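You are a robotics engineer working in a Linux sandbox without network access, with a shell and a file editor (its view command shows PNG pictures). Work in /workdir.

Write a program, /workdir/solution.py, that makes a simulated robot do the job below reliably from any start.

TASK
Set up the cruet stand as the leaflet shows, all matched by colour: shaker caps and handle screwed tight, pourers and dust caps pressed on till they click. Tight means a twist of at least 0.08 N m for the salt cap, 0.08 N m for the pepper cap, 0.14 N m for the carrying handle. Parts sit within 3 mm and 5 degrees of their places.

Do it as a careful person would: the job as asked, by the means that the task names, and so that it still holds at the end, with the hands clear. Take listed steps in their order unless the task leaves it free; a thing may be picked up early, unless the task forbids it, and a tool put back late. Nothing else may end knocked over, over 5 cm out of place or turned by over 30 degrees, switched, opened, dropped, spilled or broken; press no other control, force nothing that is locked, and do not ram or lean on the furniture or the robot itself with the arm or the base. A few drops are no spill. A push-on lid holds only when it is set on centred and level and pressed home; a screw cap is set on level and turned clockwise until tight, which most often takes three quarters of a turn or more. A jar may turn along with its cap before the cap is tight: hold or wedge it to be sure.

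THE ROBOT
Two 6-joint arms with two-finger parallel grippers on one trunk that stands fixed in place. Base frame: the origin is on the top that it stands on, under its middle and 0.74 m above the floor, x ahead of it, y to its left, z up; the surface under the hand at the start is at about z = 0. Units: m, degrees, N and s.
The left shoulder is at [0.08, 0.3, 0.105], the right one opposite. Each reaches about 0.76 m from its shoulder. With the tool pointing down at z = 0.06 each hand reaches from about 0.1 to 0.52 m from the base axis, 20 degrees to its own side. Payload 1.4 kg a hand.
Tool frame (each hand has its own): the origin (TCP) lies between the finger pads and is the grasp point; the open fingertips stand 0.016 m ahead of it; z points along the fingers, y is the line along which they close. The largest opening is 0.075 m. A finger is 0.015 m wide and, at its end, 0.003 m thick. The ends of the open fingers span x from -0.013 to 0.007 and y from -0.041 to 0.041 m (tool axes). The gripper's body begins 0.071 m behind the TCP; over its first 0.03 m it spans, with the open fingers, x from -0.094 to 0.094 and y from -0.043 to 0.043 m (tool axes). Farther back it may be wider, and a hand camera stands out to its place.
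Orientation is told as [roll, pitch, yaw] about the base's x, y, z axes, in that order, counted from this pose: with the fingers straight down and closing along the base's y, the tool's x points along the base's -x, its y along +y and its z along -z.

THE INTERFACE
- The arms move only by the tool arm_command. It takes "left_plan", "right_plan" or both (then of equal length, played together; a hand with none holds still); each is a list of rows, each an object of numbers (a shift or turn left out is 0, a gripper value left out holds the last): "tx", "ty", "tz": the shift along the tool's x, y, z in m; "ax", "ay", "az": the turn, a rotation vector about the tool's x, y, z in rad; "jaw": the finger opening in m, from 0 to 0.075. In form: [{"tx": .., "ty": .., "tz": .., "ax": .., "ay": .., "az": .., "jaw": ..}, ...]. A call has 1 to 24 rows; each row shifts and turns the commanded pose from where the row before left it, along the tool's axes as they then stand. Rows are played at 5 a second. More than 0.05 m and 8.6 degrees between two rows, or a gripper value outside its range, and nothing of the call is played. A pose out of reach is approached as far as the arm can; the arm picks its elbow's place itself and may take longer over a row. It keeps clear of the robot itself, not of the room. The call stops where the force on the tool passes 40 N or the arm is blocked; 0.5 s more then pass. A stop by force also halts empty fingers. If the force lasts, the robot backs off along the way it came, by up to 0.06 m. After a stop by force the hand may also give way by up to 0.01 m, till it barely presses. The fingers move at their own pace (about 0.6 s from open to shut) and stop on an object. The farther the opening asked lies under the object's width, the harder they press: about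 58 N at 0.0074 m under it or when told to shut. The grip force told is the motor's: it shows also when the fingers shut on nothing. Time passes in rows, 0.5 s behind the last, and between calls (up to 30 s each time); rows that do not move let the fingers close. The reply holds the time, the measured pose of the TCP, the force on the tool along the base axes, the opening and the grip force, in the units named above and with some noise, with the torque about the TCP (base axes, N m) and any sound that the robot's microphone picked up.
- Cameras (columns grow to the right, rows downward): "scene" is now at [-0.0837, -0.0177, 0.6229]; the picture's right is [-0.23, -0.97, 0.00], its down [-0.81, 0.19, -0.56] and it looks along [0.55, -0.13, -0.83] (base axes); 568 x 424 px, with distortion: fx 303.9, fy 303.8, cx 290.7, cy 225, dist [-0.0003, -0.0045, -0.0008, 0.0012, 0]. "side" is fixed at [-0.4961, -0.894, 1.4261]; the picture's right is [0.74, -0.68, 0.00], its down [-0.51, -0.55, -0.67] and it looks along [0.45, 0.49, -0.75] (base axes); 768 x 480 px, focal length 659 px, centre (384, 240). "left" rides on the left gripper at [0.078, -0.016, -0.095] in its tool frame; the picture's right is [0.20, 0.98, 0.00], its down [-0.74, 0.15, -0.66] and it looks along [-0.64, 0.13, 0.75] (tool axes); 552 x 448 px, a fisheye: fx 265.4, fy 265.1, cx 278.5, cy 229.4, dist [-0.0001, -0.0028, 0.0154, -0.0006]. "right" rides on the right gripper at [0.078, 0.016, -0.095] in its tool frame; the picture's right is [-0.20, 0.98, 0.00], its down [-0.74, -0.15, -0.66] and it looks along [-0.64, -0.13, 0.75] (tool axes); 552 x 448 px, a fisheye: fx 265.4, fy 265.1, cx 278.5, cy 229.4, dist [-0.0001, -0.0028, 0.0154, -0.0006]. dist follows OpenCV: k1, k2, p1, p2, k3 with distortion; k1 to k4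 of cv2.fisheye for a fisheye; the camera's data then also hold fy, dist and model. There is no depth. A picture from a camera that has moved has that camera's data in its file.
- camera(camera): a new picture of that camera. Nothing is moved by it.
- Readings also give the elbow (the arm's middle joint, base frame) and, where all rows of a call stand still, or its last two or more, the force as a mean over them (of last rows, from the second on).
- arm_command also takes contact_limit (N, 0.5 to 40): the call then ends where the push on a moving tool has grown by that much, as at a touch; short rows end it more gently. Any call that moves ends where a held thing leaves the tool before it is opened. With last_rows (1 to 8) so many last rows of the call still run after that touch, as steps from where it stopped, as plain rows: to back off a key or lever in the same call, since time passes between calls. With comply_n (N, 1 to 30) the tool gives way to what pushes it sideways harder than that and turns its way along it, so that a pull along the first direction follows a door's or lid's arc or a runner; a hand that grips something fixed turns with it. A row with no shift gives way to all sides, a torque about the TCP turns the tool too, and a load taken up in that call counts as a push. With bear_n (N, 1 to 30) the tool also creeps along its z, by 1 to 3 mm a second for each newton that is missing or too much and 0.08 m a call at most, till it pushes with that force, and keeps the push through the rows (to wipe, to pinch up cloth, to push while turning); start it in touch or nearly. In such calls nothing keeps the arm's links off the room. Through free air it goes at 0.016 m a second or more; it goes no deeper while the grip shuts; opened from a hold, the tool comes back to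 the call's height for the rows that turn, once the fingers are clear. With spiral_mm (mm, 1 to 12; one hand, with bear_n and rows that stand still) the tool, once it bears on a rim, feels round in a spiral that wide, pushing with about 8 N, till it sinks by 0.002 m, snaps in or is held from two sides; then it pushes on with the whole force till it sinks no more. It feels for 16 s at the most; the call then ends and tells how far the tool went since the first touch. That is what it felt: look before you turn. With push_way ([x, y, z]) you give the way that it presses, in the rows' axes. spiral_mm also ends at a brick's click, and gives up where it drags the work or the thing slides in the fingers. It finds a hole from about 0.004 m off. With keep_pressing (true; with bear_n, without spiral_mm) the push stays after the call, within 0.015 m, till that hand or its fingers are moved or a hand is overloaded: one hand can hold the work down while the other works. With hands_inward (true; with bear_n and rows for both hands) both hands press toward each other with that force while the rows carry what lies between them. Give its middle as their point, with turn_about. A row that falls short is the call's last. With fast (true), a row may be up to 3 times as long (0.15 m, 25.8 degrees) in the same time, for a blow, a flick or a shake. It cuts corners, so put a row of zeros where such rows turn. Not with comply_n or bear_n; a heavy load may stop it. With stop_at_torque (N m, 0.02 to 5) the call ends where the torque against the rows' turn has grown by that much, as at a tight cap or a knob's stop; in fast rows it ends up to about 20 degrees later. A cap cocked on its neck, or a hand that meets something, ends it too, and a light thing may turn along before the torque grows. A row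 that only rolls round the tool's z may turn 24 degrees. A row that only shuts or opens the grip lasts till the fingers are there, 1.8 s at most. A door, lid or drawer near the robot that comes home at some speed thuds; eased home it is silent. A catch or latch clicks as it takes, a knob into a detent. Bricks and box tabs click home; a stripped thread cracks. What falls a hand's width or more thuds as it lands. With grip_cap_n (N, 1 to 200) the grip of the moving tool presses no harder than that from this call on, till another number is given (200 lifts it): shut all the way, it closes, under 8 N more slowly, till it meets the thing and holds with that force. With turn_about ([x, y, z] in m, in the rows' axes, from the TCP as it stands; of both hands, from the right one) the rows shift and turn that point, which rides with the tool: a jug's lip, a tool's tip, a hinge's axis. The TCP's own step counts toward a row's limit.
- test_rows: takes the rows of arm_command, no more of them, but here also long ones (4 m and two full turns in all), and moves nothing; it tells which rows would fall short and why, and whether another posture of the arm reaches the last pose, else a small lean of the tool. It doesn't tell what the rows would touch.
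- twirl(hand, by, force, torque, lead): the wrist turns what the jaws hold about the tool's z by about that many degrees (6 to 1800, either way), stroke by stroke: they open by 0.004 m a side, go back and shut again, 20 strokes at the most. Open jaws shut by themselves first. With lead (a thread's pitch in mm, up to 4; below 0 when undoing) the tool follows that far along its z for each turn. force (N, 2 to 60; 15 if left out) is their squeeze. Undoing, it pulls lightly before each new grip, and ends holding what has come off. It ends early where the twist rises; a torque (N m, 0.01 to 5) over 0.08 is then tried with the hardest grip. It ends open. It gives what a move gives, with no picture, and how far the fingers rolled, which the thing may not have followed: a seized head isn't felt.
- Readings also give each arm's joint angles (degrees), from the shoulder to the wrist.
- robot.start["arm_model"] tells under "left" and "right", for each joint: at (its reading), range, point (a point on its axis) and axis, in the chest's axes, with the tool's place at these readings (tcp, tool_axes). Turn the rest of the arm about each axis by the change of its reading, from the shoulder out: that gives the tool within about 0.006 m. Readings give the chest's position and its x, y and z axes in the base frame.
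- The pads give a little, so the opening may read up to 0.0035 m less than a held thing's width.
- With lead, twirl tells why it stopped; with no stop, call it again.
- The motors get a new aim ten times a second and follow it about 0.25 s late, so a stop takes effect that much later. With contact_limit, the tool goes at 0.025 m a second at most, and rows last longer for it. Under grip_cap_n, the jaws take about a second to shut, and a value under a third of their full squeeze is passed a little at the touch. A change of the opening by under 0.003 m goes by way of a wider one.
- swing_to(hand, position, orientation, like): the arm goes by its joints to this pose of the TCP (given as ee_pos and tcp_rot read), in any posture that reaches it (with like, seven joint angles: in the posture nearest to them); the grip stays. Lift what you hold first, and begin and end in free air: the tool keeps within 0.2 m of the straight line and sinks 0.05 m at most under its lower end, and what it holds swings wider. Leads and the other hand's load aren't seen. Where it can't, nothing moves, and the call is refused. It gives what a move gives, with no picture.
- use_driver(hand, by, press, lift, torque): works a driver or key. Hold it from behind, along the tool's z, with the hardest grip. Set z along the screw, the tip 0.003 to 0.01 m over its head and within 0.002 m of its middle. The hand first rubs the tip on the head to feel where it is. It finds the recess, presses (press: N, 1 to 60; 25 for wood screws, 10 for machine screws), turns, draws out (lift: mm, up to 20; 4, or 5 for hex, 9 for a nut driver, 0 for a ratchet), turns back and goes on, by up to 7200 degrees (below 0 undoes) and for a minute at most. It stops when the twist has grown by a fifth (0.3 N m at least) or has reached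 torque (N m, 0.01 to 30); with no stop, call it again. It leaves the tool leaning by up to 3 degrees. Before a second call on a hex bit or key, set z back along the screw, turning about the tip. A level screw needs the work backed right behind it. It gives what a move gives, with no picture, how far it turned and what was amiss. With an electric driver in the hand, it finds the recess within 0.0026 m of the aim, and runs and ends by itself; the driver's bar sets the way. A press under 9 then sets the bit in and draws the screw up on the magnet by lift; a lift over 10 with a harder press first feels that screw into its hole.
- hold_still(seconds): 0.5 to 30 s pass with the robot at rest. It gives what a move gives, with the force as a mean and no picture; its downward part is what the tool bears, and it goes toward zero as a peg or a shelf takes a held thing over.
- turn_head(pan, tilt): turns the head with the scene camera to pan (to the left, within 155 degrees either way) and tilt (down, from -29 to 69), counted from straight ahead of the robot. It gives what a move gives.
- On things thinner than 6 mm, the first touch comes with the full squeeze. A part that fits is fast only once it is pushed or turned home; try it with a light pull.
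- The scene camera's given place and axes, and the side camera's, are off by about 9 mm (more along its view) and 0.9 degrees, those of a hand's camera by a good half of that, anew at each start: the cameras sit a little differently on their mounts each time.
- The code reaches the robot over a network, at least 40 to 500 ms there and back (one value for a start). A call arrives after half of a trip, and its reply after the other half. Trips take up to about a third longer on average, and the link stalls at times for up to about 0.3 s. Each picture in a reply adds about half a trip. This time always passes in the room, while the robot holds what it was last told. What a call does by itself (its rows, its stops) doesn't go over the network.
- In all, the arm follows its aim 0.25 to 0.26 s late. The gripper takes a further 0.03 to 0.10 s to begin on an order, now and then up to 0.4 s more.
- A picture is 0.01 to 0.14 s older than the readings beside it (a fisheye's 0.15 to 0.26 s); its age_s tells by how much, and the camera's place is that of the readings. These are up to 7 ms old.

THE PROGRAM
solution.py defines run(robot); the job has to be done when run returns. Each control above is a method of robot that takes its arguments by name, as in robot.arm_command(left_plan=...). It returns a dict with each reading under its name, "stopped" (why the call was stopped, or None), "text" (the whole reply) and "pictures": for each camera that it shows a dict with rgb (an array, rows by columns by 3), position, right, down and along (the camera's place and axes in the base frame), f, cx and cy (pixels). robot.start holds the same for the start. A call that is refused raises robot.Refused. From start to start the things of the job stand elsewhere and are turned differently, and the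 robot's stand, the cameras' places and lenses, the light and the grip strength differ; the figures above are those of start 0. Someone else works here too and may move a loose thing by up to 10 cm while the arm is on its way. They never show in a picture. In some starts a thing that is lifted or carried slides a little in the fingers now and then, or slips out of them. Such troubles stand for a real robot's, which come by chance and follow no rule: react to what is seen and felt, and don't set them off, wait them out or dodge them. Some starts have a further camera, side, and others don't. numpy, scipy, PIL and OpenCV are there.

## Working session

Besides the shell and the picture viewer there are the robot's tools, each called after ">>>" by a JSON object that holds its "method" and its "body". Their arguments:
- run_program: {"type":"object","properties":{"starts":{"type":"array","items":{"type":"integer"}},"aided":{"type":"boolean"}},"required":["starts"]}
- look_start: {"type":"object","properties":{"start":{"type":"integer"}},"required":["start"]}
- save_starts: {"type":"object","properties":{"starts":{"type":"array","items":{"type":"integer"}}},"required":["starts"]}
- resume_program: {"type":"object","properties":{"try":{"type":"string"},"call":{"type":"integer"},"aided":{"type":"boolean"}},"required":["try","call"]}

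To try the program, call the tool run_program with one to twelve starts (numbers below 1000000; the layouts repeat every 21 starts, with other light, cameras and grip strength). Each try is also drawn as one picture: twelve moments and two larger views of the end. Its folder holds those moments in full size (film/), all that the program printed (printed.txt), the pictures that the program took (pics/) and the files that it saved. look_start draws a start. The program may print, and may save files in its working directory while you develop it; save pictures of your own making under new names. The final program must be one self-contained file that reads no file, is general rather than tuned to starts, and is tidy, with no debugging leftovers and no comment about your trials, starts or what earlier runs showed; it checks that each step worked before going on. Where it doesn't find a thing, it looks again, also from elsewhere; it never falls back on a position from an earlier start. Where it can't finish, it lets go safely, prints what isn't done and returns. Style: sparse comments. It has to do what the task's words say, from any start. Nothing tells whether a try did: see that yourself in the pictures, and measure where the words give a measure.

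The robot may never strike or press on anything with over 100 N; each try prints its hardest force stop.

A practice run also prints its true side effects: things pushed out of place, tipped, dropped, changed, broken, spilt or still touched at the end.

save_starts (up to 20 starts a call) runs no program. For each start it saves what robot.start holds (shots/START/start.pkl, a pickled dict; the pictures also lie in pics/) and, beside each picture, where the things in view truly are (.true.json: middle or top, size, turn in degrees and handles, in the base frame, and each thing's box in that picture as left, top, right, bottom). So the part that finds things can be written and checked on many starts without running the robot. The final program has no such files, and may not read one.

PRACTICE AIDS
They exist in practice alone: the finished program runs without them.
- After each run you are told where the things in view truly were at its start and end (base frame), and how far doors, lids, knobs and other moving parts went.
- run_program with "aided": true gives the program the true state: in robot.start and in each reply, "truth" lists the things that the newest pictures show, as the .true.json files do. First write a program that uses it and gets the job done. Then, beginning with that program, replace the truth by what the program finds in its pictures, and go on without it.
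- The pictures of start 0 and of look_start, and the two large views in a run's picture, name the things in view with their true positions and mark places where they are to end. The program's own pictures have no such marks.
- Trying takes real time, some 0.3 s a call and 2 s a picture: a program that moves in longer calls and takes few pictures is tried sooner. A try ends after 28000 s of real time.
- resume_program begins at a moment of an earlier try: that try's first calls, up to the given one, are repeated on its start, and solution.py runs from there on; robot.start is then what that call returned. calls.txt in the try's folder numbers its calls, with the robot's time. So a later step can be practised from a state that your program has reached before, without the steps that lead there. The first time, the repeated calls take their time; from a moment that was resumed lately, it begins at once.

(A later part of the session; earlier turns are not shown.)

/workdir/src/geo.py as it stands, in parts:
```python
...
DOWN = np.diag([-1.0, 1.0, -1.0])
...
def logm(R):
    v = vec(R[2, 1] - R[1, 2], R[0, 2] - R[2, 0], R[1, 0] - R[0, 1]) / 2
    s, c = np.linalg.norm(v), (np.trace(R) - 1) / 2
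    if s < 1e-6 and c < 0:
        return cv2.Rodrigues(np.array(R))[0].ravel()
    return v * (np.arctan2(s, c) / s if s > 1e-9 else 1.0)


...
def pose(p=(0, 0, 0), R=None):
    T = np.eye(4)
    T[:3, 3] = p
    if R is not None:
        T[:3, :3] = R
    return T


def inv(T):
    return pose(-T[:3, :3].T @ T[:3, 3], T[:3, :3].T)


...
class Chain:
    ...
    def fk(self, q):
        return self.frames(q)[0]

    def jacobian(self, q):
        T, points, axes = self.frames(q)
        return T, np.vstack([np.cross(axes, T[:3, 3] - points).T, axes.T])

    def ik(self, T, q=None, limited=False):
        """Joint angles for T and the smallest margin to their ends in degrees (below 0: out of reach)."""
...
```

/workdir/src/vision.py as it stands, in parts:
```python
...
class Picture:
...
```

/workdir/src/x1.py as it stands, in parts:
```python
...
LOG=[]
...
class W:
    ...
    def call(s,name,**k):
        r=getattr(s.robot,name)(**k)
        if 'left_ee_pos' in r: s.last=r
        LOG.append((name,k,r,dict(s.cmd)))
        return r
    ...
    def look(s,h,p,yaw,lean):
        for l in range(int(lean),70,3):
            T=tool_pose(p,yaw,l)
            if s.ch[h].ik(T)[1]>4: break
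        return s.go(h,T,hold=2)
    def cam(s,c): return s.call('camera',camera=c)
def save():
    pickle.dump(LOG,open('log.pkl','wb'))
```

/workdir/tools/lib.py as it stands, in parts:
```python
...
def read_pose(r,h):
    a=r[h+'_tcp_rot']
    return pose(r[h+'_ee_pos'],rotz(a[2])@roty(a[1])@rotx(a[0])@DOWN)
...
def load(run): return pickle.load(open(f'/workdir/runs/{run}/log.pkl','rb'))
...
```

```bash
cd /workdir; cat > tools/b4.py <<'E'
exec(open('/workdir/tools/fitlib.py').read())
import matplotlib; matplotlib.use('Agg'); import matplotlib.pyplot as plt
E
python3 -c "import matplotlib; print(matplotlib.__version__)"; python3 -c "import numba" ; python3 -c "import torch"; python3 -c "import sklearn"
cat > tools/b4.py <<'E'
exec(open('/workdir/tools/fitlib.py').read())
L=load('004_start0'); V,S=pickle.load(open('out/b2.pkl','rb')); st=L[0][2]
chest=pose(st['chest position'],np.array(st['chest axes']).T)
for h in('left',):
    ch=Chain(st['arm_model'][h],chest)
    for i,e in enumerate(L):
        if 'left_ee_pos' in e[2]: last=e[2]
        if i in V and V[i][1]==h and len(V[i])>2 and V[i][3]>0.42 and V[i][5]>350 and (i<112 or i%3==0):
            g=Picture(e[2]['pictures'][h]).given; M=read_pose(last,h); M0=inv(M)@g
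            q=ch.ik(M,np.radians(last[h+'_joint angles'])[ch.JOINTS])[0]
            qt=ch.ik(V[i][0]@inv(M0),q)[0]; C=e[3][h]
            Tt=V[i][0]@inv(M0)
            print(i,np.degrees(q).round(0),'dq',np.degrees(qt-q).round(2),'tcp err',((Tt-M)[:3,3]*1000).round(1),'| cmd-meas',((C-M)[:3,3]*1000).round(1),np.degrees(logm(C[:3,:3]@M[:3,:3].T)).round(1))
E
python3 tools/b4.py
```

```text
6 [10.  9. 87. 81. 89.  0.] dq [-0.4  -0.98  0.32 -1.48 -1.02  2.58] tcp err [ 3.7 -3.7  2.7] | cmd-meas [-5.8  1.1  3.7] [ 0.7 -0.1 -0.4]
8 [23.  8. 96. 78. 89. -6.] dq [ 0.02 -0.73  0.12 -1.01 -0.99  3.19] tcp err [ 0.8 -6.2  1.9] | cmd-meas [0.6 0.4 1.8] [ 0.  -1.4 -1. ]
10 [ 26.   3. 112.  66.  89.  -4.] dq [ 0.03 -1.15  0.46 -0.92 -0.92  2.97] tcp err [-0.5 -5.4  2. ] | cmd-meas [ 1.8 -0.5  0.6] [ 0.  -1.4  0.2]
12 [ 34.  -1. 121.  61.  89.   4.] dq [ 0.26 -1.18  0.45 -0.89 -0.76  3.16] tcp err [-1.1 -5.9  1.8] | cmd-meas [0.2 0.  0. ] [-0.1 -1.2  0.4]
14 [ 34. -23. 138.  47.  89.  -3.] dq [ 0.71 -2.2   0.48 -0.04 -0.18  3.74] tcp err [-3.7 -4.5  4.4] | cmd-meas [-1.8 -0.3 -3.8] [-1.8 -1.8 -2.3]
16 [ 19. -12. 125.  53.  90.  -2.] dq [ 0.16 -1.61  0.39 -0.9  -0.85  2.67] tcp err [ 0.7 -5.7  4.4] | cmd-meas [3.2 3.2 1.5] [-0.5 -1.2  0.5]
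18 [ 19.  -9. 129.  42.  90.  -1.] dq [ 0.02 -1.86  0.62 -0.49 -0.85  2.68] tcp err [-1.2 -4.5  4.9] | cmd-meas [ 0.8  1.5 -2.4] [-0.8 -1.5  0.2]
20 [ 22.  14.  93.  74.  90. -16.] dq [ 0.03 -1.12  0.7  -1.77 -1.04  3.24] tcp err [ 1.2 -6.5  1.3] | cmd-meas [ 0.2 -0.2  2.7] [-0.1 -1.2 -1.8]
22 [ 25.   4. 103.  57.  83. -22.] dq [ 0.2  -1.41  0.63 -0.83 -0.53  3.24] tcp err [-2.5 -4.3  4.7] | cmd-meas [-6.  -4.7  3.8] [-2.3 -2.  -2.3]
24 [ 19.  -9. 114.  49.  70. -34.] dq [ 0.38 -2.    0.64 -0.49 -0.63  3.23] tcp err [-5.2 -4.3  7.2] | cmd-meas [-4.5  1.1  3.3] [-2.3 -2.  -1.6]
26 [ 17.  16.  78.  72.  87. -13.] dq [ 0.26 -1.37  0.78 -1.67 -1.11  2.65] tcp err [ 0.5 -7.3  5.1] | cmd-meas [-0.6  3.6  2.2] [-0.2 -0.8  0.6]
28 [21. 19. 76. 57. 86. -8.] dq [ 0.03 -1.71  1.03 -1.04 -0.36  2.82] tcp err [-2.4 -2.7  7.7] | cmd-meas [ 2.4 -6.3  5.3] [-1.7 -1.7 -0.3]
30 [ 21.  35.  51.  76.  84. -21.] dq [ 0.05 -1.72  1.88 -2.25 -0.6   3.17] tcp err [-0.1 -4.7  5.2] | cmd-meas [-5.  -6.8  4.3] [-1.3 -0.4 -2.2]
40 [32. 24. 62. 80. 90. -1.] dq [ 0.47 -0.85  0.22 -1.19 -0.3   3.26] tcp err [-0.7 -7.3  4.8] | cmd-meas [-5.9  2.   0.1] [-0.9 -0.5 -1.6]
42 [40. 37. 47. 84. 90. -4.] dq [ 0.46 -1.19  1.37 -1.89 -0.3   3.35] tcp err [-2.1 -7.2  2.8] | cmd-meas [-6.8 -0.8  4.3] [-1.  -0.4 -1.7]
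44 [40. 49. 36. 85. 90. -4.] dq [ 0.35 -1.58  2.5  -2.45 -0.3   3.22] tcp err [-1.7 -6.6  1.7] | cmd-meas [-3.3 -7.6  4.2] [-2.  -1.6 -1.7]
46 [ 43.  51.  36.  82.  88. -15.] dq [ 0.34 -2.24  3.8  -3.27 -0.26  3.43] tcp err [-2.8 -5.8  1.4] | cmd-meas [-7.7 -4.9 -5.1] [-0.8  0.2 -1.9]
48 [43. 36. 69. 53. 89. -1.] dq [ 0.31 -1.05  1.32 -1.45 -0.33  2.88] tcp err [-3.3 -4.8  2.8] | cmd-meas [-6.6 -3.3 16.1] [-1.8 -3.  -0.1]
50 [46. 49. 40. 86. 92. 27.] dq [-0.01 -0.87  1.41 -2.26 -0.43  2.68] tcp err [ 2.1 -6.5  0.4] | cmd-meas [-6.6 -0.3 -1. ] [ 0.3 -1.  -0.5]
52 [ 49.  40.  51.  86.  88. -29.] dq [ 0.51 -1.32  2.1  -2.26 -0.65  3.93] tcp err [-5.5 -6.2 -0.2] | cmd-meas [-10.8   0.3  13.7] [-2.2 -1.1 -2.2]
54 [43. 17. 74. 72. 88. -3.] dq [ 0.91 -0.64  0.1  -0.94 -0.41  3.24] tcp err [-4.6 -8.9  4.1] | cmd-meas [-2.4  3.9  8.6] [-1.2 -2.4  0.6]
56 [21.  3. 88. 74. 90.  1.] dq [ 0.32 -0.93 -0.08 -0.81 -0.66  2.95] tcp err [ 0.3 -6.4  5.3] | cmd-meas [-8.5  6.2  3.3] [-0.4 -0.9 -0. ]
105 [ 20.  -6.  98.  69.  50. -62.] dq [ 0.35 -2.06  0.74 -0.74 -0.91  3.25] tcp err [-7.4 -2.7  7.7] | cmd-meas [-7.9  2.6  0.7] [-1.7  0.1 -1.3]
108 [ 20.  -6.  98.  69.  50. -61.] dq [ 0.36 -2.12  0.76 -0.74 -0.9   3.31] tcp err [-7.6 -2.7  7.8] | cmd-meas [-7.9  2.5  0.8] [-1.7  0.1 -1.4]
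216 [ 13. -10. 108.  54.  96.  11.] dq [-0.19 -1.11 -0.17 -0.53 -1.09  2.44] tcp err [ 1.2 -4.3  7. ] | cmd-meas [-0.5  3.7  1.9] [-0.2 -2.6 -0.8]
228 [ 13. -10. 108.  54.  96.  11.] dq [-0.34 -1.08 -0.3  -0.37 -1.09  2.38] tcp err [ 1.2 -3.5  7.3] | cmd-meas [-3.2  3.7  1.8] [-0.4 -2.1 -1. ]
231 [ 13. -11. 109.  54.  96.  11.] dq [-0.49 -1.12 -0.2  -0.48 -1.09  2.32] tcp err [ 1.4 -2.7  7.2] | cmd-meas [-2.1  0.7  2.2] [-1.1 -2.7 -1.1]
243 [ 14. -11. 109.  54.  96.  11.] dq [-0.09 -1.24 -0.02 -0.71 -0.98  2.42] tcp err [ 1.  -4.6  7.1] | cmd-meas [-2.4  5.1  2.9] [-0.2 -1.  -0.4]
246 [ 14. -11. 108.  54.  96.  11.] dq [-0.13 -1.26 -0.14 -0.52 -1.06  2.34] tcp err [ 0.7 -4.4  7.7] | cmd-meas [-0.7  5.5  2.8] [-0.3 -1.1  0.1]
258 [ 13. -10. 108.  54.  96.  12.] dq [-0.2  -1.14 -0.14 -0.6  -0.95  2.26] tcp err [ 1.4 -3.8  7.1] | cmd-meas [-0.6  2.6  4.2] [-1.6 -0.8  0.3]
261 [ 13. -10. 108.  55.  96.  11.] dq [-0.11 -1.21  0.03 -0.76 -0.93  2.49] tcp err [ 1.4 -4.4  6.7] | cmd-meas [-2.6  5.2  3.4] [-0.7 -0.7 -1.3]
273 [ 12. -10. 108.  55.  97.  11.] dq [-0.35 -1.01 -0.07 -0.84 -1.18  2.3 ] tcp err [ 2.4 -3.9  6.1] | cmd-meas [-3.6  2.6  0.7] [-0.8 -1.2 -0.1]
276 [ 12. -10. 108.  55.  97.  11.] dq [-0.53 -1.03 -0.12 -0.71 -1.2   2.3 ] tcp err [ 2.2 -3.   6.3] | cmd-meas [-2.1  1.5  0.3] [-0.7 -1.2 -0.5]Traceback (most recent call last):
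  File "<string>", line 1, in <module>
    import matplotlib; print(matplotlib.__version__)
    ^^^^^^^^^^^^^^^^^
ModuleNotFoundError: No module named 'matplotlib'
Traceback (most recent call last):
  File "<string>", line 1, in <module>
    import numba
ModuleNotFoundError: No module named 'numba'
Traceback (most recent call last):
  File "<string>", line 1, in <module>
    import torch
ModuleNotFoundError: No module named 'torch'
Traceback (most recent call last):
  File "<string>", line 1, in <module>
    import sklearn
ModuleNotFoundError: No module named 'sklearn'
```

```bash
cd /workdir; cat > tools/b5.py <<'E'
exec(open('/workdir/tools/fitlib.py').read())
L=load('004_start0'); st=L[0][2]
chest=pose(st['chest position'],np.array(st['chest axes']).T)
for h,rg in(('right',range(112,212)),('left',range(214,len(L)))):
    ch=Chain(st['arm_model'][h],chest); D=[]
    for i in rg:
        e=L[i]
        if h+'_mean force' in e[2] and (e[0]=='hold_still' or h+'_plan' in e[1]):
            r=e[2]; M=read_pose(r,h); q0=np.radians(r[h+'_joint angles'])[ch.JOINTS]; q=ch.ik(M,q0)[0]; qc=ch.ik(e[3][h],q0)[0]
            J=ch.jacobian(q)[1]; tau=J.T@np.r_[r[h+'_mean force'],r[h+'_torque']]
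            D.append((np.degrees(qc),np.degrees(q),tau,np.degrees(q0)))
    qc,q,tau,q0=[np.array(a) for a in zip(*D)]
    print(h,len(q))
    for j in range(6):
        e=qc[:,j]-q[:,j]; A=np.c_[e,e*0+1]; k=np.linalg.lstsq(A,tau[:,j],rcond=None)[0]
        print(j,'Kp %.1f Nm/rad, zero at %.2f, resid %.3f'%(k[0]*57.3,-k[1]/k[0],np.std(tau[:,j]-A@k)),'range',e.min().round(2),e.max().round(2))
    if h=='right':
        for n in range(1,len(q),1):
            print(' | '.join('%5.2f %5.2f %5.2f'%(qc[n,j]-qc[n-1,j],q[n,j]-q[n-1,j],qc[n,j]-q[n,j]) for j in range(6)))
E
python3 tools/b5.py
```

```text
right 50
0 Kp -50.5 Nm/rad, zero at 0.10, resid 0.114 range -0.43 0.55
1 Kp -26.6 Nm/rad, zero at 0.21, resid 0.674 range -1.3 1.18
2 Kp -95.4 Nm/rad, zero at 0.13, resid 0.674 range -1.02 1.12
3 Kp 6.0 Nm/rad, zero at -1.85, resid 0.748 range -1.34 0.96
4 Kp -3.6 Nm/rad, zero at -0.01, resid 0.109 range -1.01 0.74
5 Kp -6.1 Nm/rad, zero at 0.18, resid 0.044 range -0.71 0.94
 0.04 -0.00 -0.18 | -0.04  0.03  0.88 |  0.19 -0.00  0.28 |  0.03 -0.13 -0.69 | -0.16  0.03  0.55 |  0.11  0.09  0.94
 0.38  0.05  0.16 |  0.29  0.11  1.06 | -0.25 -0.09  0.12 | -0.39 -0.42 -0.65 | -0.15 -0.09  0.48 | -0.01  0.33  0.60
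-0.78 -0.44 -0.18 | -0.12  0.11  0.84 | -0.36 -0.00 -0.24 | -0.15 -0.01 -0.79 | -0.10 -0.01  0.39 | -0.11 -0.04  0.53
 0.20  0.04 -0.03 |  0.29 -0.02  1.14 |  0.05  0.09 -0.29 |  0.51 -0.07 -0.21 | -0.12  0.02  0.26 |  0.11  0.04  0.60
 0.30  0.25  0.03 | -0.06  0.19  0.89 | -0.15 -0.06 -0.38 | -0.28  0.06 -0.55 | -0.03  0.02  0.21 |  0.05  0.05  0.60
-0.33 -0.28 -0.02 | -0.14 -0.02  0.77 |  0.06  0.03 -0.35 |  0.22 -0.01 -0.33 |  0.18  0.01  0.38 |  0.08  0.02  0.66
-0.48 -0.08 -0.43 | -0.15  0.03  0.59 |  0.72 -0.05  0.42 |  1.21  0.10  0.78 | -0.93 -0.21 -0.34 |  1.17  1.05  0.77
 1.21  0.51  0.27 |  0.61  0.08  1.12 |  0.16  0.08  0.50 | -0.48 -0.08  0.38 |  1.43  0.59  0.50 |  1.29  1.32  0.74
 1.33  1.23  0.37 |  0.91  0.86  1.18 |  0.20 -0.01  0.71 | -1.10  0.05 -0.77 | -0.03  0.05  0.42 | -0.01  0.23  0.50
-1.40 -0.69 -0.34 | -0.00  0.07  1.10 |  0.22  0.03  0.89 |  0.64 -0.01 -0.12 | -0.96 -0.26 -0.28 | -1.06 -0.18 -0.38
-0.22 -0.40 -0.17 | -0.67 -0.08  0.51 |  0.35  0.13  1.12 | -0.19 -0.04 -0.27 |  0.27  0.03 -0.04 | -0.40 -0.19 -0.60
 0.43  0.19  0.07 |  0.21  0.02  0.70 | -0.05  0.14  0.94 | -0.67 -0.06 -0.88 |  0.14  0.13 -0.03 | -0.04  0.08 -0.71
 0.17  0.13  0.11 | -0.41  0.01  0.28 |  0.32  0.36  0.89 | -0.27 -0.17 -0.97 | -0.11  0.01 -0.14 |  0.05 -0.25 -0.41
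-0.15 -0.16  0.12 |  0.46  0.06  0.68 | -0.24 -0.03  0.68 | -0.01 -0.02 -0.96 |  0.00 -0.08 -0.06 | -0.57 -0.53 -0.45
-0.52 -0.14 -0.26 | -0.05 -0.04  0.67 | -0.07  0.04  0.58 |  0.57  0.01 -0.40 | -0.11  0.02 -0.19 |  0.38  0.06 -0.13
-0.12 -0.14 -0.24 |  0.25  0.02  0.90 | -0.36  0.04  0.17 | -0.15 -0.06 -0.49 |  0.21 -0.01  0.03 |  0.10 -0.04  0.01
 0.12 -0.00 -0.12 | -0.74 -0.03  0.19 | -1.23 -0.65 -0.40 | -1.02 -0.41 -1.10 |  0.50  0.15  0.39 |  0.57  0.09  0.49
-0.16 -0.02 -0.26 | -0.99  0.00 -0.80 |  0.79 -0.09  0.47 | -0.72 -0.62 -1.20 | -0.58 -0.16 -0.03 |  0.16  0.07  0.57
-1.80 -1.92 -0.14 |  0.38 -0.03 -0.39 | -0.53 -0.01 -0.06 |  0.54  0.04 -0.70 |  0.05 -0.01  0.03 | -0.21 -0.02  0.39
 0.92  0.36  0.41 | -0.61 -0.05 -0.95 |  1.17  0.26  0.86 |  0.92 -0.01  0.23 |  0.78  0.22  0.58 |  0.60  0.34  0.65
 0.41  0.45  0.37 |  0.37  0.03 -0.61 | -0.17  0.13  0.56 | -0.27 -0.05  0.01 | -0.10  0.08  0.41 | -0.68 -0.04  0.01
-0.33 -0.07  0.11 |  0.12  0.01 -0.50 | -0.33 -0.01  0.23 | -0.10 -0.00 -0.09 | -0.35 -0.12  0.18 | -0.23 -0.06 -0.16
 0.27 -0.03  0.41 |  0.42  0.09 -0.17 | -0.10 -0.09  0.22 |  0.54  0.10  0.36 |  0.45 -0.01  0.65 |  0.08 -0.03 -0.05
-0.60 -0.20  0.00 |  0.30 -0.06  0.19 |  0.03  0.05  0.19 |  0.25  0.01  0.60 |  0.05  0.10  0.60 | -0.17  0.00 -0.22
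 0.32  0.14  0.19 | -0.23 -0.00 -0.04 | -0.65  0.02 -0.48 |  0.04  0.28  0.36 | -0.31  0.01  0.28 |  0.08  0.04 -0.18
 0.08  0.08  0.18 | -0.05  0.04 -0.13 | -0.21 -0.10 -0.59 | -0.09  0.06  0.21 | -0.01 -0.04  0.32 | -0.71 -0.39 -0.50
 0.39  0.09  0.48 | -0.15 -0.08 -0.20 | -0.86 -0.85 -0.60 | -1.84 -0.86 -0.77 |  0.41  0.17  0.56 | -0.36 -0.39 -0.47
-0.35 -0.05  0.17 | -0.23 -0.03 -0.40 |  1.72  0.18  0.94 |  0.41 -0.05 -0.31 | -0.02  0.04  0.50 | -1.24 -1.16 -0.55
 1.46  1.12  0.51 |  0.74  0.02  0.33 |  0.77  1.10  0.61 |  0.41 -0.02  0.12 |  0.65  0.43  0.73 |  0.49  0.02 -0.07
 0.34  0.33  0.52 | -0.26  0.01  0.05 | -1.41 -0.12 -0.68 |  1.11  0.92  0.31 | -1.76 -0.28 -0.76 | -0.09  0.02 -0.19
-0.28 -0.05  0.29 | -0.40  0.02 -0.37 |  0.23 -0.10 -0.35 |  0.00  0.08  0.24 |  0.01 -0.08 -0.66 |  0.27  0.05  0.04
-0.31 -0.10  0.09 |  0.41  0.02  0.02 |  0.11  0.02 -0.27 | -0.08 -0.04  0.20 | -0.45 -0.10 -1.01 | -0.33 -0.00 -0.29
 0.22  0.04  0.27 | -0.10 -0.02 -0.06 | -0.11 -0.07 -0.30 |  0.57  0.30  0.47 | -0.16 -0.62 -0.55 | -0.05 -0.05 -0.28
-0.29 -0.08  0.06 |  0.11 -0.06  0.11 | -0.20  0.07 -0.58 | -0.22 -0.11  0.36 | -0.22 -0.20 -0.58 |  0.36  0.02  0.06
 0.15  0.05  0.17 | -0.23  0.11 -0.23 |  0.09 -0.21 -0.28 | -0.38  0.10 -0.12 |  0.16  0.02 -0.43 |  0.48  0.04  0.50
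-0.08 -0.09  0.18 |  0.65  0.01  0.41 | -0.21  0.04 -0.53 |  0.26 -0.04  0.18 |  0.21  0.00 -0.22 |  0.14  0.01  0.63
-0.11 -0.02  0.09 | -0.62 -0.04 -0.16 | -0.63 -0.16 -1.00 |  2.49  1.71  0.96 |  0.17  0.09 -0.15 | -1.67 -0.40 -0.64
-0.60 -0.17 -0.34 |  0.49  0.01  0.32 | -0.21 -0.71 -0.50 |  0.62  0.79  0.79 |  1.00  0.25  0.60 |  0.15 -0.16 -0.32
-0.34 -0.35 -0.33 | -0.95 -0.09 -0.54 | -0.33  0.05 -0.88 | -1.77 -0.18 -0.80 |  0.96  0.94  0.62 |  1.52  0.43  0.77
-0.90 -0.88 -0.36 | -0.90 -0.15 -1.30 | -1.12 -1.06 -0.94 | -1.01 -0.78 -1.03 | -2.68 -1.06 -1.00 | -0.97 -0.06 -0.15
 0.68  0.08  0.24 |  0.12 -0.01 -1.17 |  0.78  0.00 -0.16 | -0.18 -0.09 -1.11 |  0.87 -0.04 -0.09 |  0.20 -0.11  0.16
 0.04  0.12  0.16 |  0.97  0.03 -0.23 |  0.27  0.01  0.10 | -0.36 -0.14 -1.34 |  0.23  0.14  0.00 |  0.09  0.11  0.14
 0.46  0.15  0.48 | -0.27 -0.00 -0.50 |  0.55 -0.00  0.65 |  0.33 -0.09 -0.92 | -0.08 -0.12  0.04 |  0.13 -0.05  0.32
-0.20 -0.01  0.28 |  0.76  0.03  0.23 | -0.01  0.02  0.62 | -0.13 -0.15 -0.89 | -0.18 -0.00 -0.14 | -0.05 -0.00  0.27
 0.09 -0.01  0.38 |  0.14  0.01  0.36 |  0.02  0.05  0.59 | -0.02 -0.06 -0.85 | -0.25 -0.00 -0.38 | -0.18 -0.01  0.10
 0.90  0.73  0.55 |  0.19 -0.04  0.59 | -0.04  0.05  0.51 | -0.36 -0.11 -1.11 | -0.07 -0.09 -0.36 |  0.09  0.03  0.16
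-0.08  0.04  0.43 | -0.75 -0.02 -0.15 | -0.82 -0.07 -0.25 |  1.25  0.08  0.06 |  0.60  0.18  0.06 | -0.22 -0.06  0.00
-0.27 -0.08  0.24 | -0.43 -0.05 -0.53 | -1.98 -1.23 -1.00 | -0.05 -0.02  0.04 | -0.74 -0.13 -0.55 | -0.68 -0.25 -0.43
-0.55 -0.24 -0.07 |  0.66  0.11  0.02 | -0.17 -0.14 -1.02 | -1.28 -0.17 -1.07 |  0.78  0.16  0.07 |  0.86  0.15  0.28
left 50
0 Kp -44.9 Nm/rad, zero at -0.77, resid 0.192 range -1.55 -0.0
1 Kp 29.6 Nm/rad, zero at -2.30, resid 0.463 range -3.16 -1.16
2 Kp -112.3 Nm/rad, zero at 1.63, resid 0.614 range 0.32 2.8
3 Kp 41.7 Nm/rad, zero at -1.55, resid 0.780 range -2.7 -0.19
4 Kp -5.8 Nm/rad, zero at -1.89, resid 0.185 range -2.61 -0.31
5 Kp -9.1 Nm/rad, zero at -1.10, resid 0.062 range -2.3 -0.29
```

```bash
cd /workdir; cat src/geo.py > src/x1.py.new; sed -n '/^import pickle/,$p' src/x1.py >> src/x1.py.new; mv src/x1.py.new src/x1.py; cat >> src/x1.py <<'E'
def torpy(T):
    R=T[:3,:3]@DOWN
    return [float(np.degrees(a)) for a in (np.arctan2(R[2,1],R[2,2]),-np.arcsin(R[2,0]),np.arctan2(R[1,0],R[0,0]))]
def swing(w,h,T):
    w.cmd[h]=T
    r=w.call('swing_to',hand=h,position=[float(v) for v in T[:3,3]],orientation=torpy(T))
    print('swing',T[:3,3],torpy(T),r[h+'_ee_pos'],r[h+'_tcp_rot'],r['time_s'],r['stopped'],r['text'][-200:] if 0 else '')
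    return r
def path(w,h,Ts,**k):
    rows=[]
    for T in Ts:
        rows+=w.rows(w.cmd[h],T); w.cmd[h]=T
    return w.call('arm_command',**{h+'_plan':rows},**k)
E
cat src/x1.py - > solution.py <<'E'
import time
def run(robot):
    w=W(robot); t0=time.time()
    try:
        h='right'; ch=w.ch[h]
        w.look(h,[0.36,-0.3,0.2],0,30)
        w.look(h,[0.36,-0.09,0.16],35,25); T0=w.cmd[h]; q0=ch.ik(T0)[0]
        print(swing(w,h,T0)['text']); swing(w,h,T0); swing(w,h,pose([0,0,.01])@T0); swing(w,h,T0)
        LOG.append(('mark',{'m':'ramp'},{},None))
        for s in list(np.arange(0,2.5,0.125))+list(np.arange(2.5,-2.5,-0.125))+list(np.arange(-2.5,0.1,0.125)):
            path(w,h,[ch.fk(q0+np.radians(s*np.array([0.6,1,1,1,1,1])*[1,1,1,-1,1,1]))]*3)
        print('real',time.time()-t0)
        rng=np.random.default_rng(1)
        b=np.array([0.35,1.1,0.8,0.9,0.6,0.6])
        for name,amps in (('d1',[2,-1.85,1.7,-1.55,1.4,-1.25,1.1,-0.95,0.8,-0.6,0]),('d2',np.repeat([1.6,-1.45,1.3,-1.15,1.0,-0.85,0.7,0],2)),('d3',[1.5*(-0.96)**i for i in range(18)]+[0])):
            LOG.append(('mark',{'m':name},{},None)); q=q0.copy()
            for i in range(16):
                q=q0+(q-q0)*0.8+np.radians(rng.normal(size=6)*(0.15 if i%8<5 else 0.8))
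                path(w,h,[ch.fk(q+np.radians(a*b*[1,1,1,-1,1,1])) for a in amps]+[ch.fk(q)]*2)
        print('real',time.time()-t0)
        for i in range(5): w.cam(h)
        print('real',time.time()-t0)
    finally:
        save()
E
```

```text
(no output)
```

>>> {"method": "run_program", "body": {"starts": [0,1]}}

```text
start 0: the program ran to its end; ended at 295 s after 140 calls; force stops 0; side effects: none; picture: runs/005_start0/film.png
truly, at the start (base frame, m): oil cruet middle [0.49, 0.109, 0.071], turned 72.0 degrees; vinegar cruet middle [0.438, -0.201, 0.071], turned 30.0 degrees; salt shaker middle [0.361, 0.124, 0.047], turned -57.0 degrees; pepper shaker middle [0.396, -0.271, 0.047], turned 63.0 degrees; oil pourer middle [0.484, 0.285, 0.039], turned -79.0 degrees; oil dust cap middle [0.313, 0.208, 0.023], turned 167.0 degrees; vinegar pourer middle [0.484, -0.353, 0.039], turned -62.0 degrees; vinegar dust cap middle [0.324, -0.286, 0.023], turned 16.0 degrees; salt cap middle [0.225, 0.16, 0.02], turned -128.0 degrees; pepper cap middle [0.244, -0.252, 0.02], turned -33.0 degrees; carrying handle middle [0.244, -0.463, 0.113], turned -2.0 degrees; cruet base middle [0.407, -0.038, 0.032], turned -90.0 degrees; cruet board middle [0.367, -0.038, 0.019], turned -90.0 degrees; red striped towel middle [0.355, 0.582, 0.019], its own corners [[0.329, 0.669, 0.013], [0.264, 0.549, 0.001], [0.342, 0.473, 0.002], [0.528, 0.622, 0.002]], 31% lying open; cruet leaflet middle [0.661, -0.004, 0.133], turned -91.0 degrees
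truly, at the end (base frame, m): oil cruet middle [0.49, 0.109, 0.071], turned 72.0 degrees; vinegar cruet middle [0.438, -0.201, 0.071], turned 30.0 degrees; salt shaker middle [0.361, 0.124, 0.047], turned -57.0 degrees; pepper shaker middle [0.396, -0.271, 0.047], turned 63.0 degrees; oil pourer middle [0.484, 0.285, 0.039], turned -79.0 degrees; oil dust cap middle [0.313, 0.208, 0.023], turned 167.0 degrees; vinegar pourer middle [0.484, -0.353, 0.039], turned -62.0 degrees; vinegar dust cap middle [0.324, -0.286, 0.023], turned 16.0 degrees; salt cap middle [0.225, 0.16, 0.02], turned -128.0 degrees; pepper cap middle [0.244, -0.252, 0.02], turned -33.0 degrees; carrying handle middle [0.244, -0.463, 0.113], turned -2.0 degrees; cruet base middle [0.407, -0.038, 0.032], turned -90.0 degrees; cruet board middle [0.367, -0.038, 0.019], turned -90.0 degrees; red striped towel middle [0.355, 0.582, 0.019], its own corners [[0.329, 0.669, 0.013], [0.264, 0.549, 0.001], [0.342, 0.473, 0.002], [0.528, 0.622, 0.002]], 31% lying open; cruet leaflet middle [0.661, -0.004, 0.133], turned -91.0 degrees
swing [ 0.36 -0.09  0.16] [0.0, -25.0, 35.0] [0.3535, -0.0954, 0.1593] [0.1, -23.9, 34.1] 4.7 None 
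time_s: 4.7
left_ee_pos: [0.3979, 0.2925, 0.1133]
left_tcp_rot: [-1.0, 0.5, 0.2]
left_wrist_force: [0.4, -0.4, 0.2]
left_torque: [-0.01, -0.04, -0.01]
left_width: 0.0751
left_gripper_force: 0.1
left_joint angles: [0.7, 25.1, 0.0, 76.6, 78.8, 89.0, 0.9]
left_elbow: [0.1921, 0.2979, 0.344]
right_ee_pos: [0.3535, -0.0954, 0.1593]
right_tcp_rot: [0.1, -23.9, 34.1]
right_wrist_force: [-5.0, -3.8, -3.6]
right_torque: [-0.05, 0.09, -0.05]
right_width: 0.0751
right_gripper_force: 0.0
right_joint angles: [34.9, 6.5, 0.0, 90.5, 59.0, 90.2, 0.8]
right_elbow: [0.101, -0.271, 0.3671]
chest position: [-0.0002, 0.0001, 0.105]
chest axes: [[1.0, 0.0, 0.0], [0.0, 1.0, 0.0], [0.0, 0.0, 1.0]]
head pan, tilt: [-13.1, 55.9]
swing [ 0.36 -0.09  0.16] [0.0, -25.0, 35.0] [0.3535, -0.0953, 0.1594] [0.1, -23.9, 34.1] 5.5 None 
swing [ 0.36 -0.09  0.17] [0.0, -25.0, 35.0] [0.3604, -0.0904, 0.1707] [0.2, -26.0, 34.1] 6.2 None 
swing [ 0.36 -0.09  0.16] [0.0, -25.0, 35.0] [0.3585, -0.092, 0.1675] [0.1, -25.3, 34.1] 7.0 None 
real 70.19587922096252
real 199.86482858657837
real 204.66126155853271

start 1: the program ran to its end; ended at 308 s after 140 calls; force stops 0; side effects: none; picture: runs/005_start1/film.png
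truly, at the start (base frame, m): oil cruet middle [0.483, 0.202, 0.071], turned 119.0 degrees; vinegar cruet middle [0.406, -0.176, 0.071], turned -86.0 degrees; salt shaker middle [0.387, 0.241, 0.047], turned -164.0 degrees; pepper shaker middle [0.343, -0.202, 0.047], turned -177.0 degrees; oil pourer middle [0.473, 0.316, 0.039], turned 88.0 degrees; oil dust cap middle [0.292, 0.317, 0.023], turned -115.0 degrees; vinegar pourer middle [0.468, -0.302, 0.039], turned -3.0 degrees; vinegar dust cap middle [0.294, -0.295, 0.023], turned 83.0 degrees; salt cap middle [0.243, 0.221, 0.02], turned 9.0 degrees; pepper cap middle [0.262, -0.227, 0.02], turned 23.0 degrees; carrying handle middle [0.25, -0.378, 0.113], turned -55.0 degrees; cruet base middle [0.407, 0.012, 0.032], turned -90.0 degrees; cruet board middle [0.367, 0.012, 0.019], turned -90.0 degrees; cruet leaflet middle [0.653, 0.06, 0.133], turned -88.0 degrees; red striped towel middle [0.355, 0.632, 0.019], its own corners [[0.329, 0.719, 0.013], [0.264, 0.599, 0.001], [0.342, 0.523, 0.002], [0.528, 0.672, 0.002]], 31% lying open
truly, at the end (base frame, m): oil cruet middle [0.483, 0.202, 0.071], turned 119.0 degrees; vinegar cruet middle [0.406, -0.176, 0.071], turned -86.0 degrees; salt shaker middle [0.387, 0.241, 0.047], turned -164.0 degrees; pepper shaker middle [0.343, -0.202, 0.047], turned -177.0 degrees; oil pourer middle [0.473, 0.316, 0.039], turned 88.0 degrees; oil dust cap middle [0.292, 0.317, 0.023], turned -115.0 degrees; vinegar pourer middle [0.468, -0.302, 0.039], turned -3.0 degrees; vinegar dust cap middle [0.294, -0.295, 0.023], turned 83.0 degrees; salt cap middle [0.243, 0.221, 0.02], turned 9.0 degrees; pepper cap middle [0.262, -0.227, 0.02], turned 23.0 degrees; carrying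 handle middle [0.25, -0.378, 0.113], turned -55.0 degrees; cruet base middle [0.407, 0.012, 0.032], turned -90.0 degrees; cruet board middle [0.367, 0.012, 0.019], turned -90.0 degrees; cruet leaflet middle [0.653, 0.06, 0.133], turned -88.0 degrees; red striped towel middle [0.355, 0.632, 0.019], its own corners [[0.329, 0.719, 0.013], [0.264, 0.599, 0.001], [0.342, 0.523, 0.002], [0.528, 0.672, 0.002]], 31% lying open
swing [ 0.36 -0.09  0.16] [0.0, -25.0, 35.0] [0.3542, -0.0947, 0.1562] [0.1, -23.8, 34.3] 4.9 None 
time_s: 4.9
left_ee_pos: [0.3947, 0.2937, 0.1148]
left_tcp_rot: [-0.8, 1.2, 0.3]
left_wrist_force: [0.8, 0.3, -0.3]
left_torque: [-0.01, 0.03, 0.04]
left_width: 0.075
left_gripper_force: 0.0
left_joint angles: [0.6, 25.0, 0.0, 76.4, 79.7, 89.2, 0.9]
left_elbow: [0.1919, 0.2991, 0.3439]
right_ee_pos: [0.3542, -0.0947, 0.1562]
right_tcp_rot: [0.1, -23.8, 34.3]
right_wrist_force: [-5.5, -4.5, -4.2]
right_torque: [-0.05, 0.02, -0.08]
right_width: 0.075
right_gripper_force: 0.0
right_joint angles: [34.9, 6.8, 0.0, 90.9, 58.5, 90.2, 0.6]
right_elbow: [0.102, -0.2711, 0.3672]
chest position: [0.0, -0.0, 0.1049]
chest axes: [[1.0, 0.0, 0.0], [0.0, 1.0, 0.0], [0.0, 0.0, 1.0]]
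head pan, tilt: [-6.8, 62.6]
swing [ 0.36 -0.09  0.16] [0.0, -25.0, 35.0] [0.3543, -0.0946, 0.1563] [0.1, -23.8, 34.3] 5.8 None 
swing [ 0.36 -0.09  0.17] [0.0, -25.0, 35.0] [0.3605, -0.09, 0.1709] [0.1, -26.1, 34.3] 6.7 None 
swing [ 0.36 -0.09  0.16] [0.0, -25.0, 35.0] [0.359, -0.0915, 0.1687] [0.1, -25.5, 34.3] 7.5 None 
real 75.18393850326538
real 211.55960488319397
real 216.83912467956543
```

```bash
cd /workdir; ls runs; cat runs/*start0/printed.txt | tail -42
```

```text
003_start0
004_start0
005_start0
005_start1
right_gripper_force: 0.0
right_joint angles: [0.6, 25.9, 0.0, 73.6, 81.4, 89.2, 0.9]
right_elbow: [0.196, -0.299, 0.3421]
chest position: [-0.0002, 0.0001, 0.105]
chest axes: [[1.0, 0.0, 0.0], [0.0, 1.0, 0.0], [0.0, 0.0, 1.0]]
head pan, tilt: [0.1, 35.0] dict_keys([])
go left [0.4  0.29 0.24] [  0. -35.   0.] -> [0.3969, 0.2919, 0.242] [-0.3, -34.1, -0.8] [3.7, 1.9, 5.7] None 16.8
go left [0.5  0.12 0.25] [  0. -45. -20.] -> [0.4963, 0.1207, 0.2421] [-0.3, -44.3, -19.2] [-6.9, 3.2, -6.5] None 18.6
go left [0.55 0.1  0.24] [  0. -35. -10.] -> [0.5449, 0.1066, 0.249] [0.0, -41.8, -14.6] [0.4, 1.2, -0.7] None 19.6
go left [0.55 0.   0.24] [  0. -35. -10.] -> [0.5389, 0.1027, 0.2516] [-0.1, -41.5, -14.4] [-2.5, 2.7, -1.7] None 20.5
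go left [ 0.55 -0.1   0.24] [  0. -35. -10.] -> [0.5377, 0.1008, 0.2514] [0.0, -41.4, -14.3] [-4.1, 2.8, -1.8] None 21.4
go left [ 0.55 -0.06  0.16] [ -0. -30. -10.] -> [0.5376, 0.0982, 0.2488] [-0.5, -41.1, -13.8] [-2.2, 2.1, -0.8] None 22.2
go left [0.55 0.06 0.18] [ -0. -30. -10.] -> [0.5341, 0.0951, 0.2341] [-0.2, -38.5, -13.3] [-2.3, 2.1, 0.1] None 23.1
go left [0.42 0.02 0.17] [  0. -25. -30.] -> [0.4228, 0.0189, 0.1475] [1.5, -22.6, -29.2] [4.7, -3.9, 1.3] None 24.8
unreachable right [ 0.235 -0.4    0.26 ] -14.4243286693783 [ 13. -21. 104. 102. 157.  96.]
swing [ 0.36 -0.09  0.16] [0.0, -25.0, 35.0] [0.3535, -0.0954, 0.1593] [0.1, -23.9, 34.1] 4.7 None 
time_s: 4.7
left_ee_pos: [0.3979, 0.2925, 0.1133]
left_tcp_rot: [-1.0, 0.5, 0.2]
left_wrist_force: [0.4, -0.4, 0.2]
left_torque: [-0.01, -0.04, -0.01]
left_width: 0.0751
left_gripper_force: 0.1
left_joint angles: [0.7, 25.1, 0.0, 76.6, 78.8, 89.0, 0.9]
left_elbow: [0.1921, 0.2979, 0.344]
right_ee_pos: [0.3535, -0.0954, 0.1593]
right_tcp_rot: [0.1, -23.9, 34.1]
right_wrist_force: [-5.0, -3.8, -3.6]
right_torque: [-0.05, 0.09, -0.05]
right_width: 0.0751
right_gripper_force: 0.0
right_joint angles: [34.9, 6.5, 0.0, 90.5, 59.0, 90.2, 0.8]
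right_elbow: [0.101, -0.271, 0.3671]
chest position: [-0.0002, 0.0001, 0.105]
chest axes: [[1.0, 0.0, 0.0], [0.0, 1.0, 0.0], [0.0, 0.0, 1.0]]
head pan, tilt: [-13.1, 55.9]
swing [ 0.36 -0.09  0.16] [0.0, -25.0, 35.0] [0.3535, -0.0953, 0.1594] [0.1, -23.9, 34.1] 5.5 None 
swing [ 0.36 -0.09  0.17] [0.0, -25.0, 35.0] [0.3604, -0.0904, 0.1707] [0.2, -26.0, 34.1] 6.2 None 
swing [ 0.36 -0.09  0.16] [0.0, -25.0, 35.0] [0.3585, -0.092, 0.1675] [0.1, -25.3, 34.1] 7.0 None 
real 70.19587922096252
real 199.86482858657837
real 204.66126155853271
```

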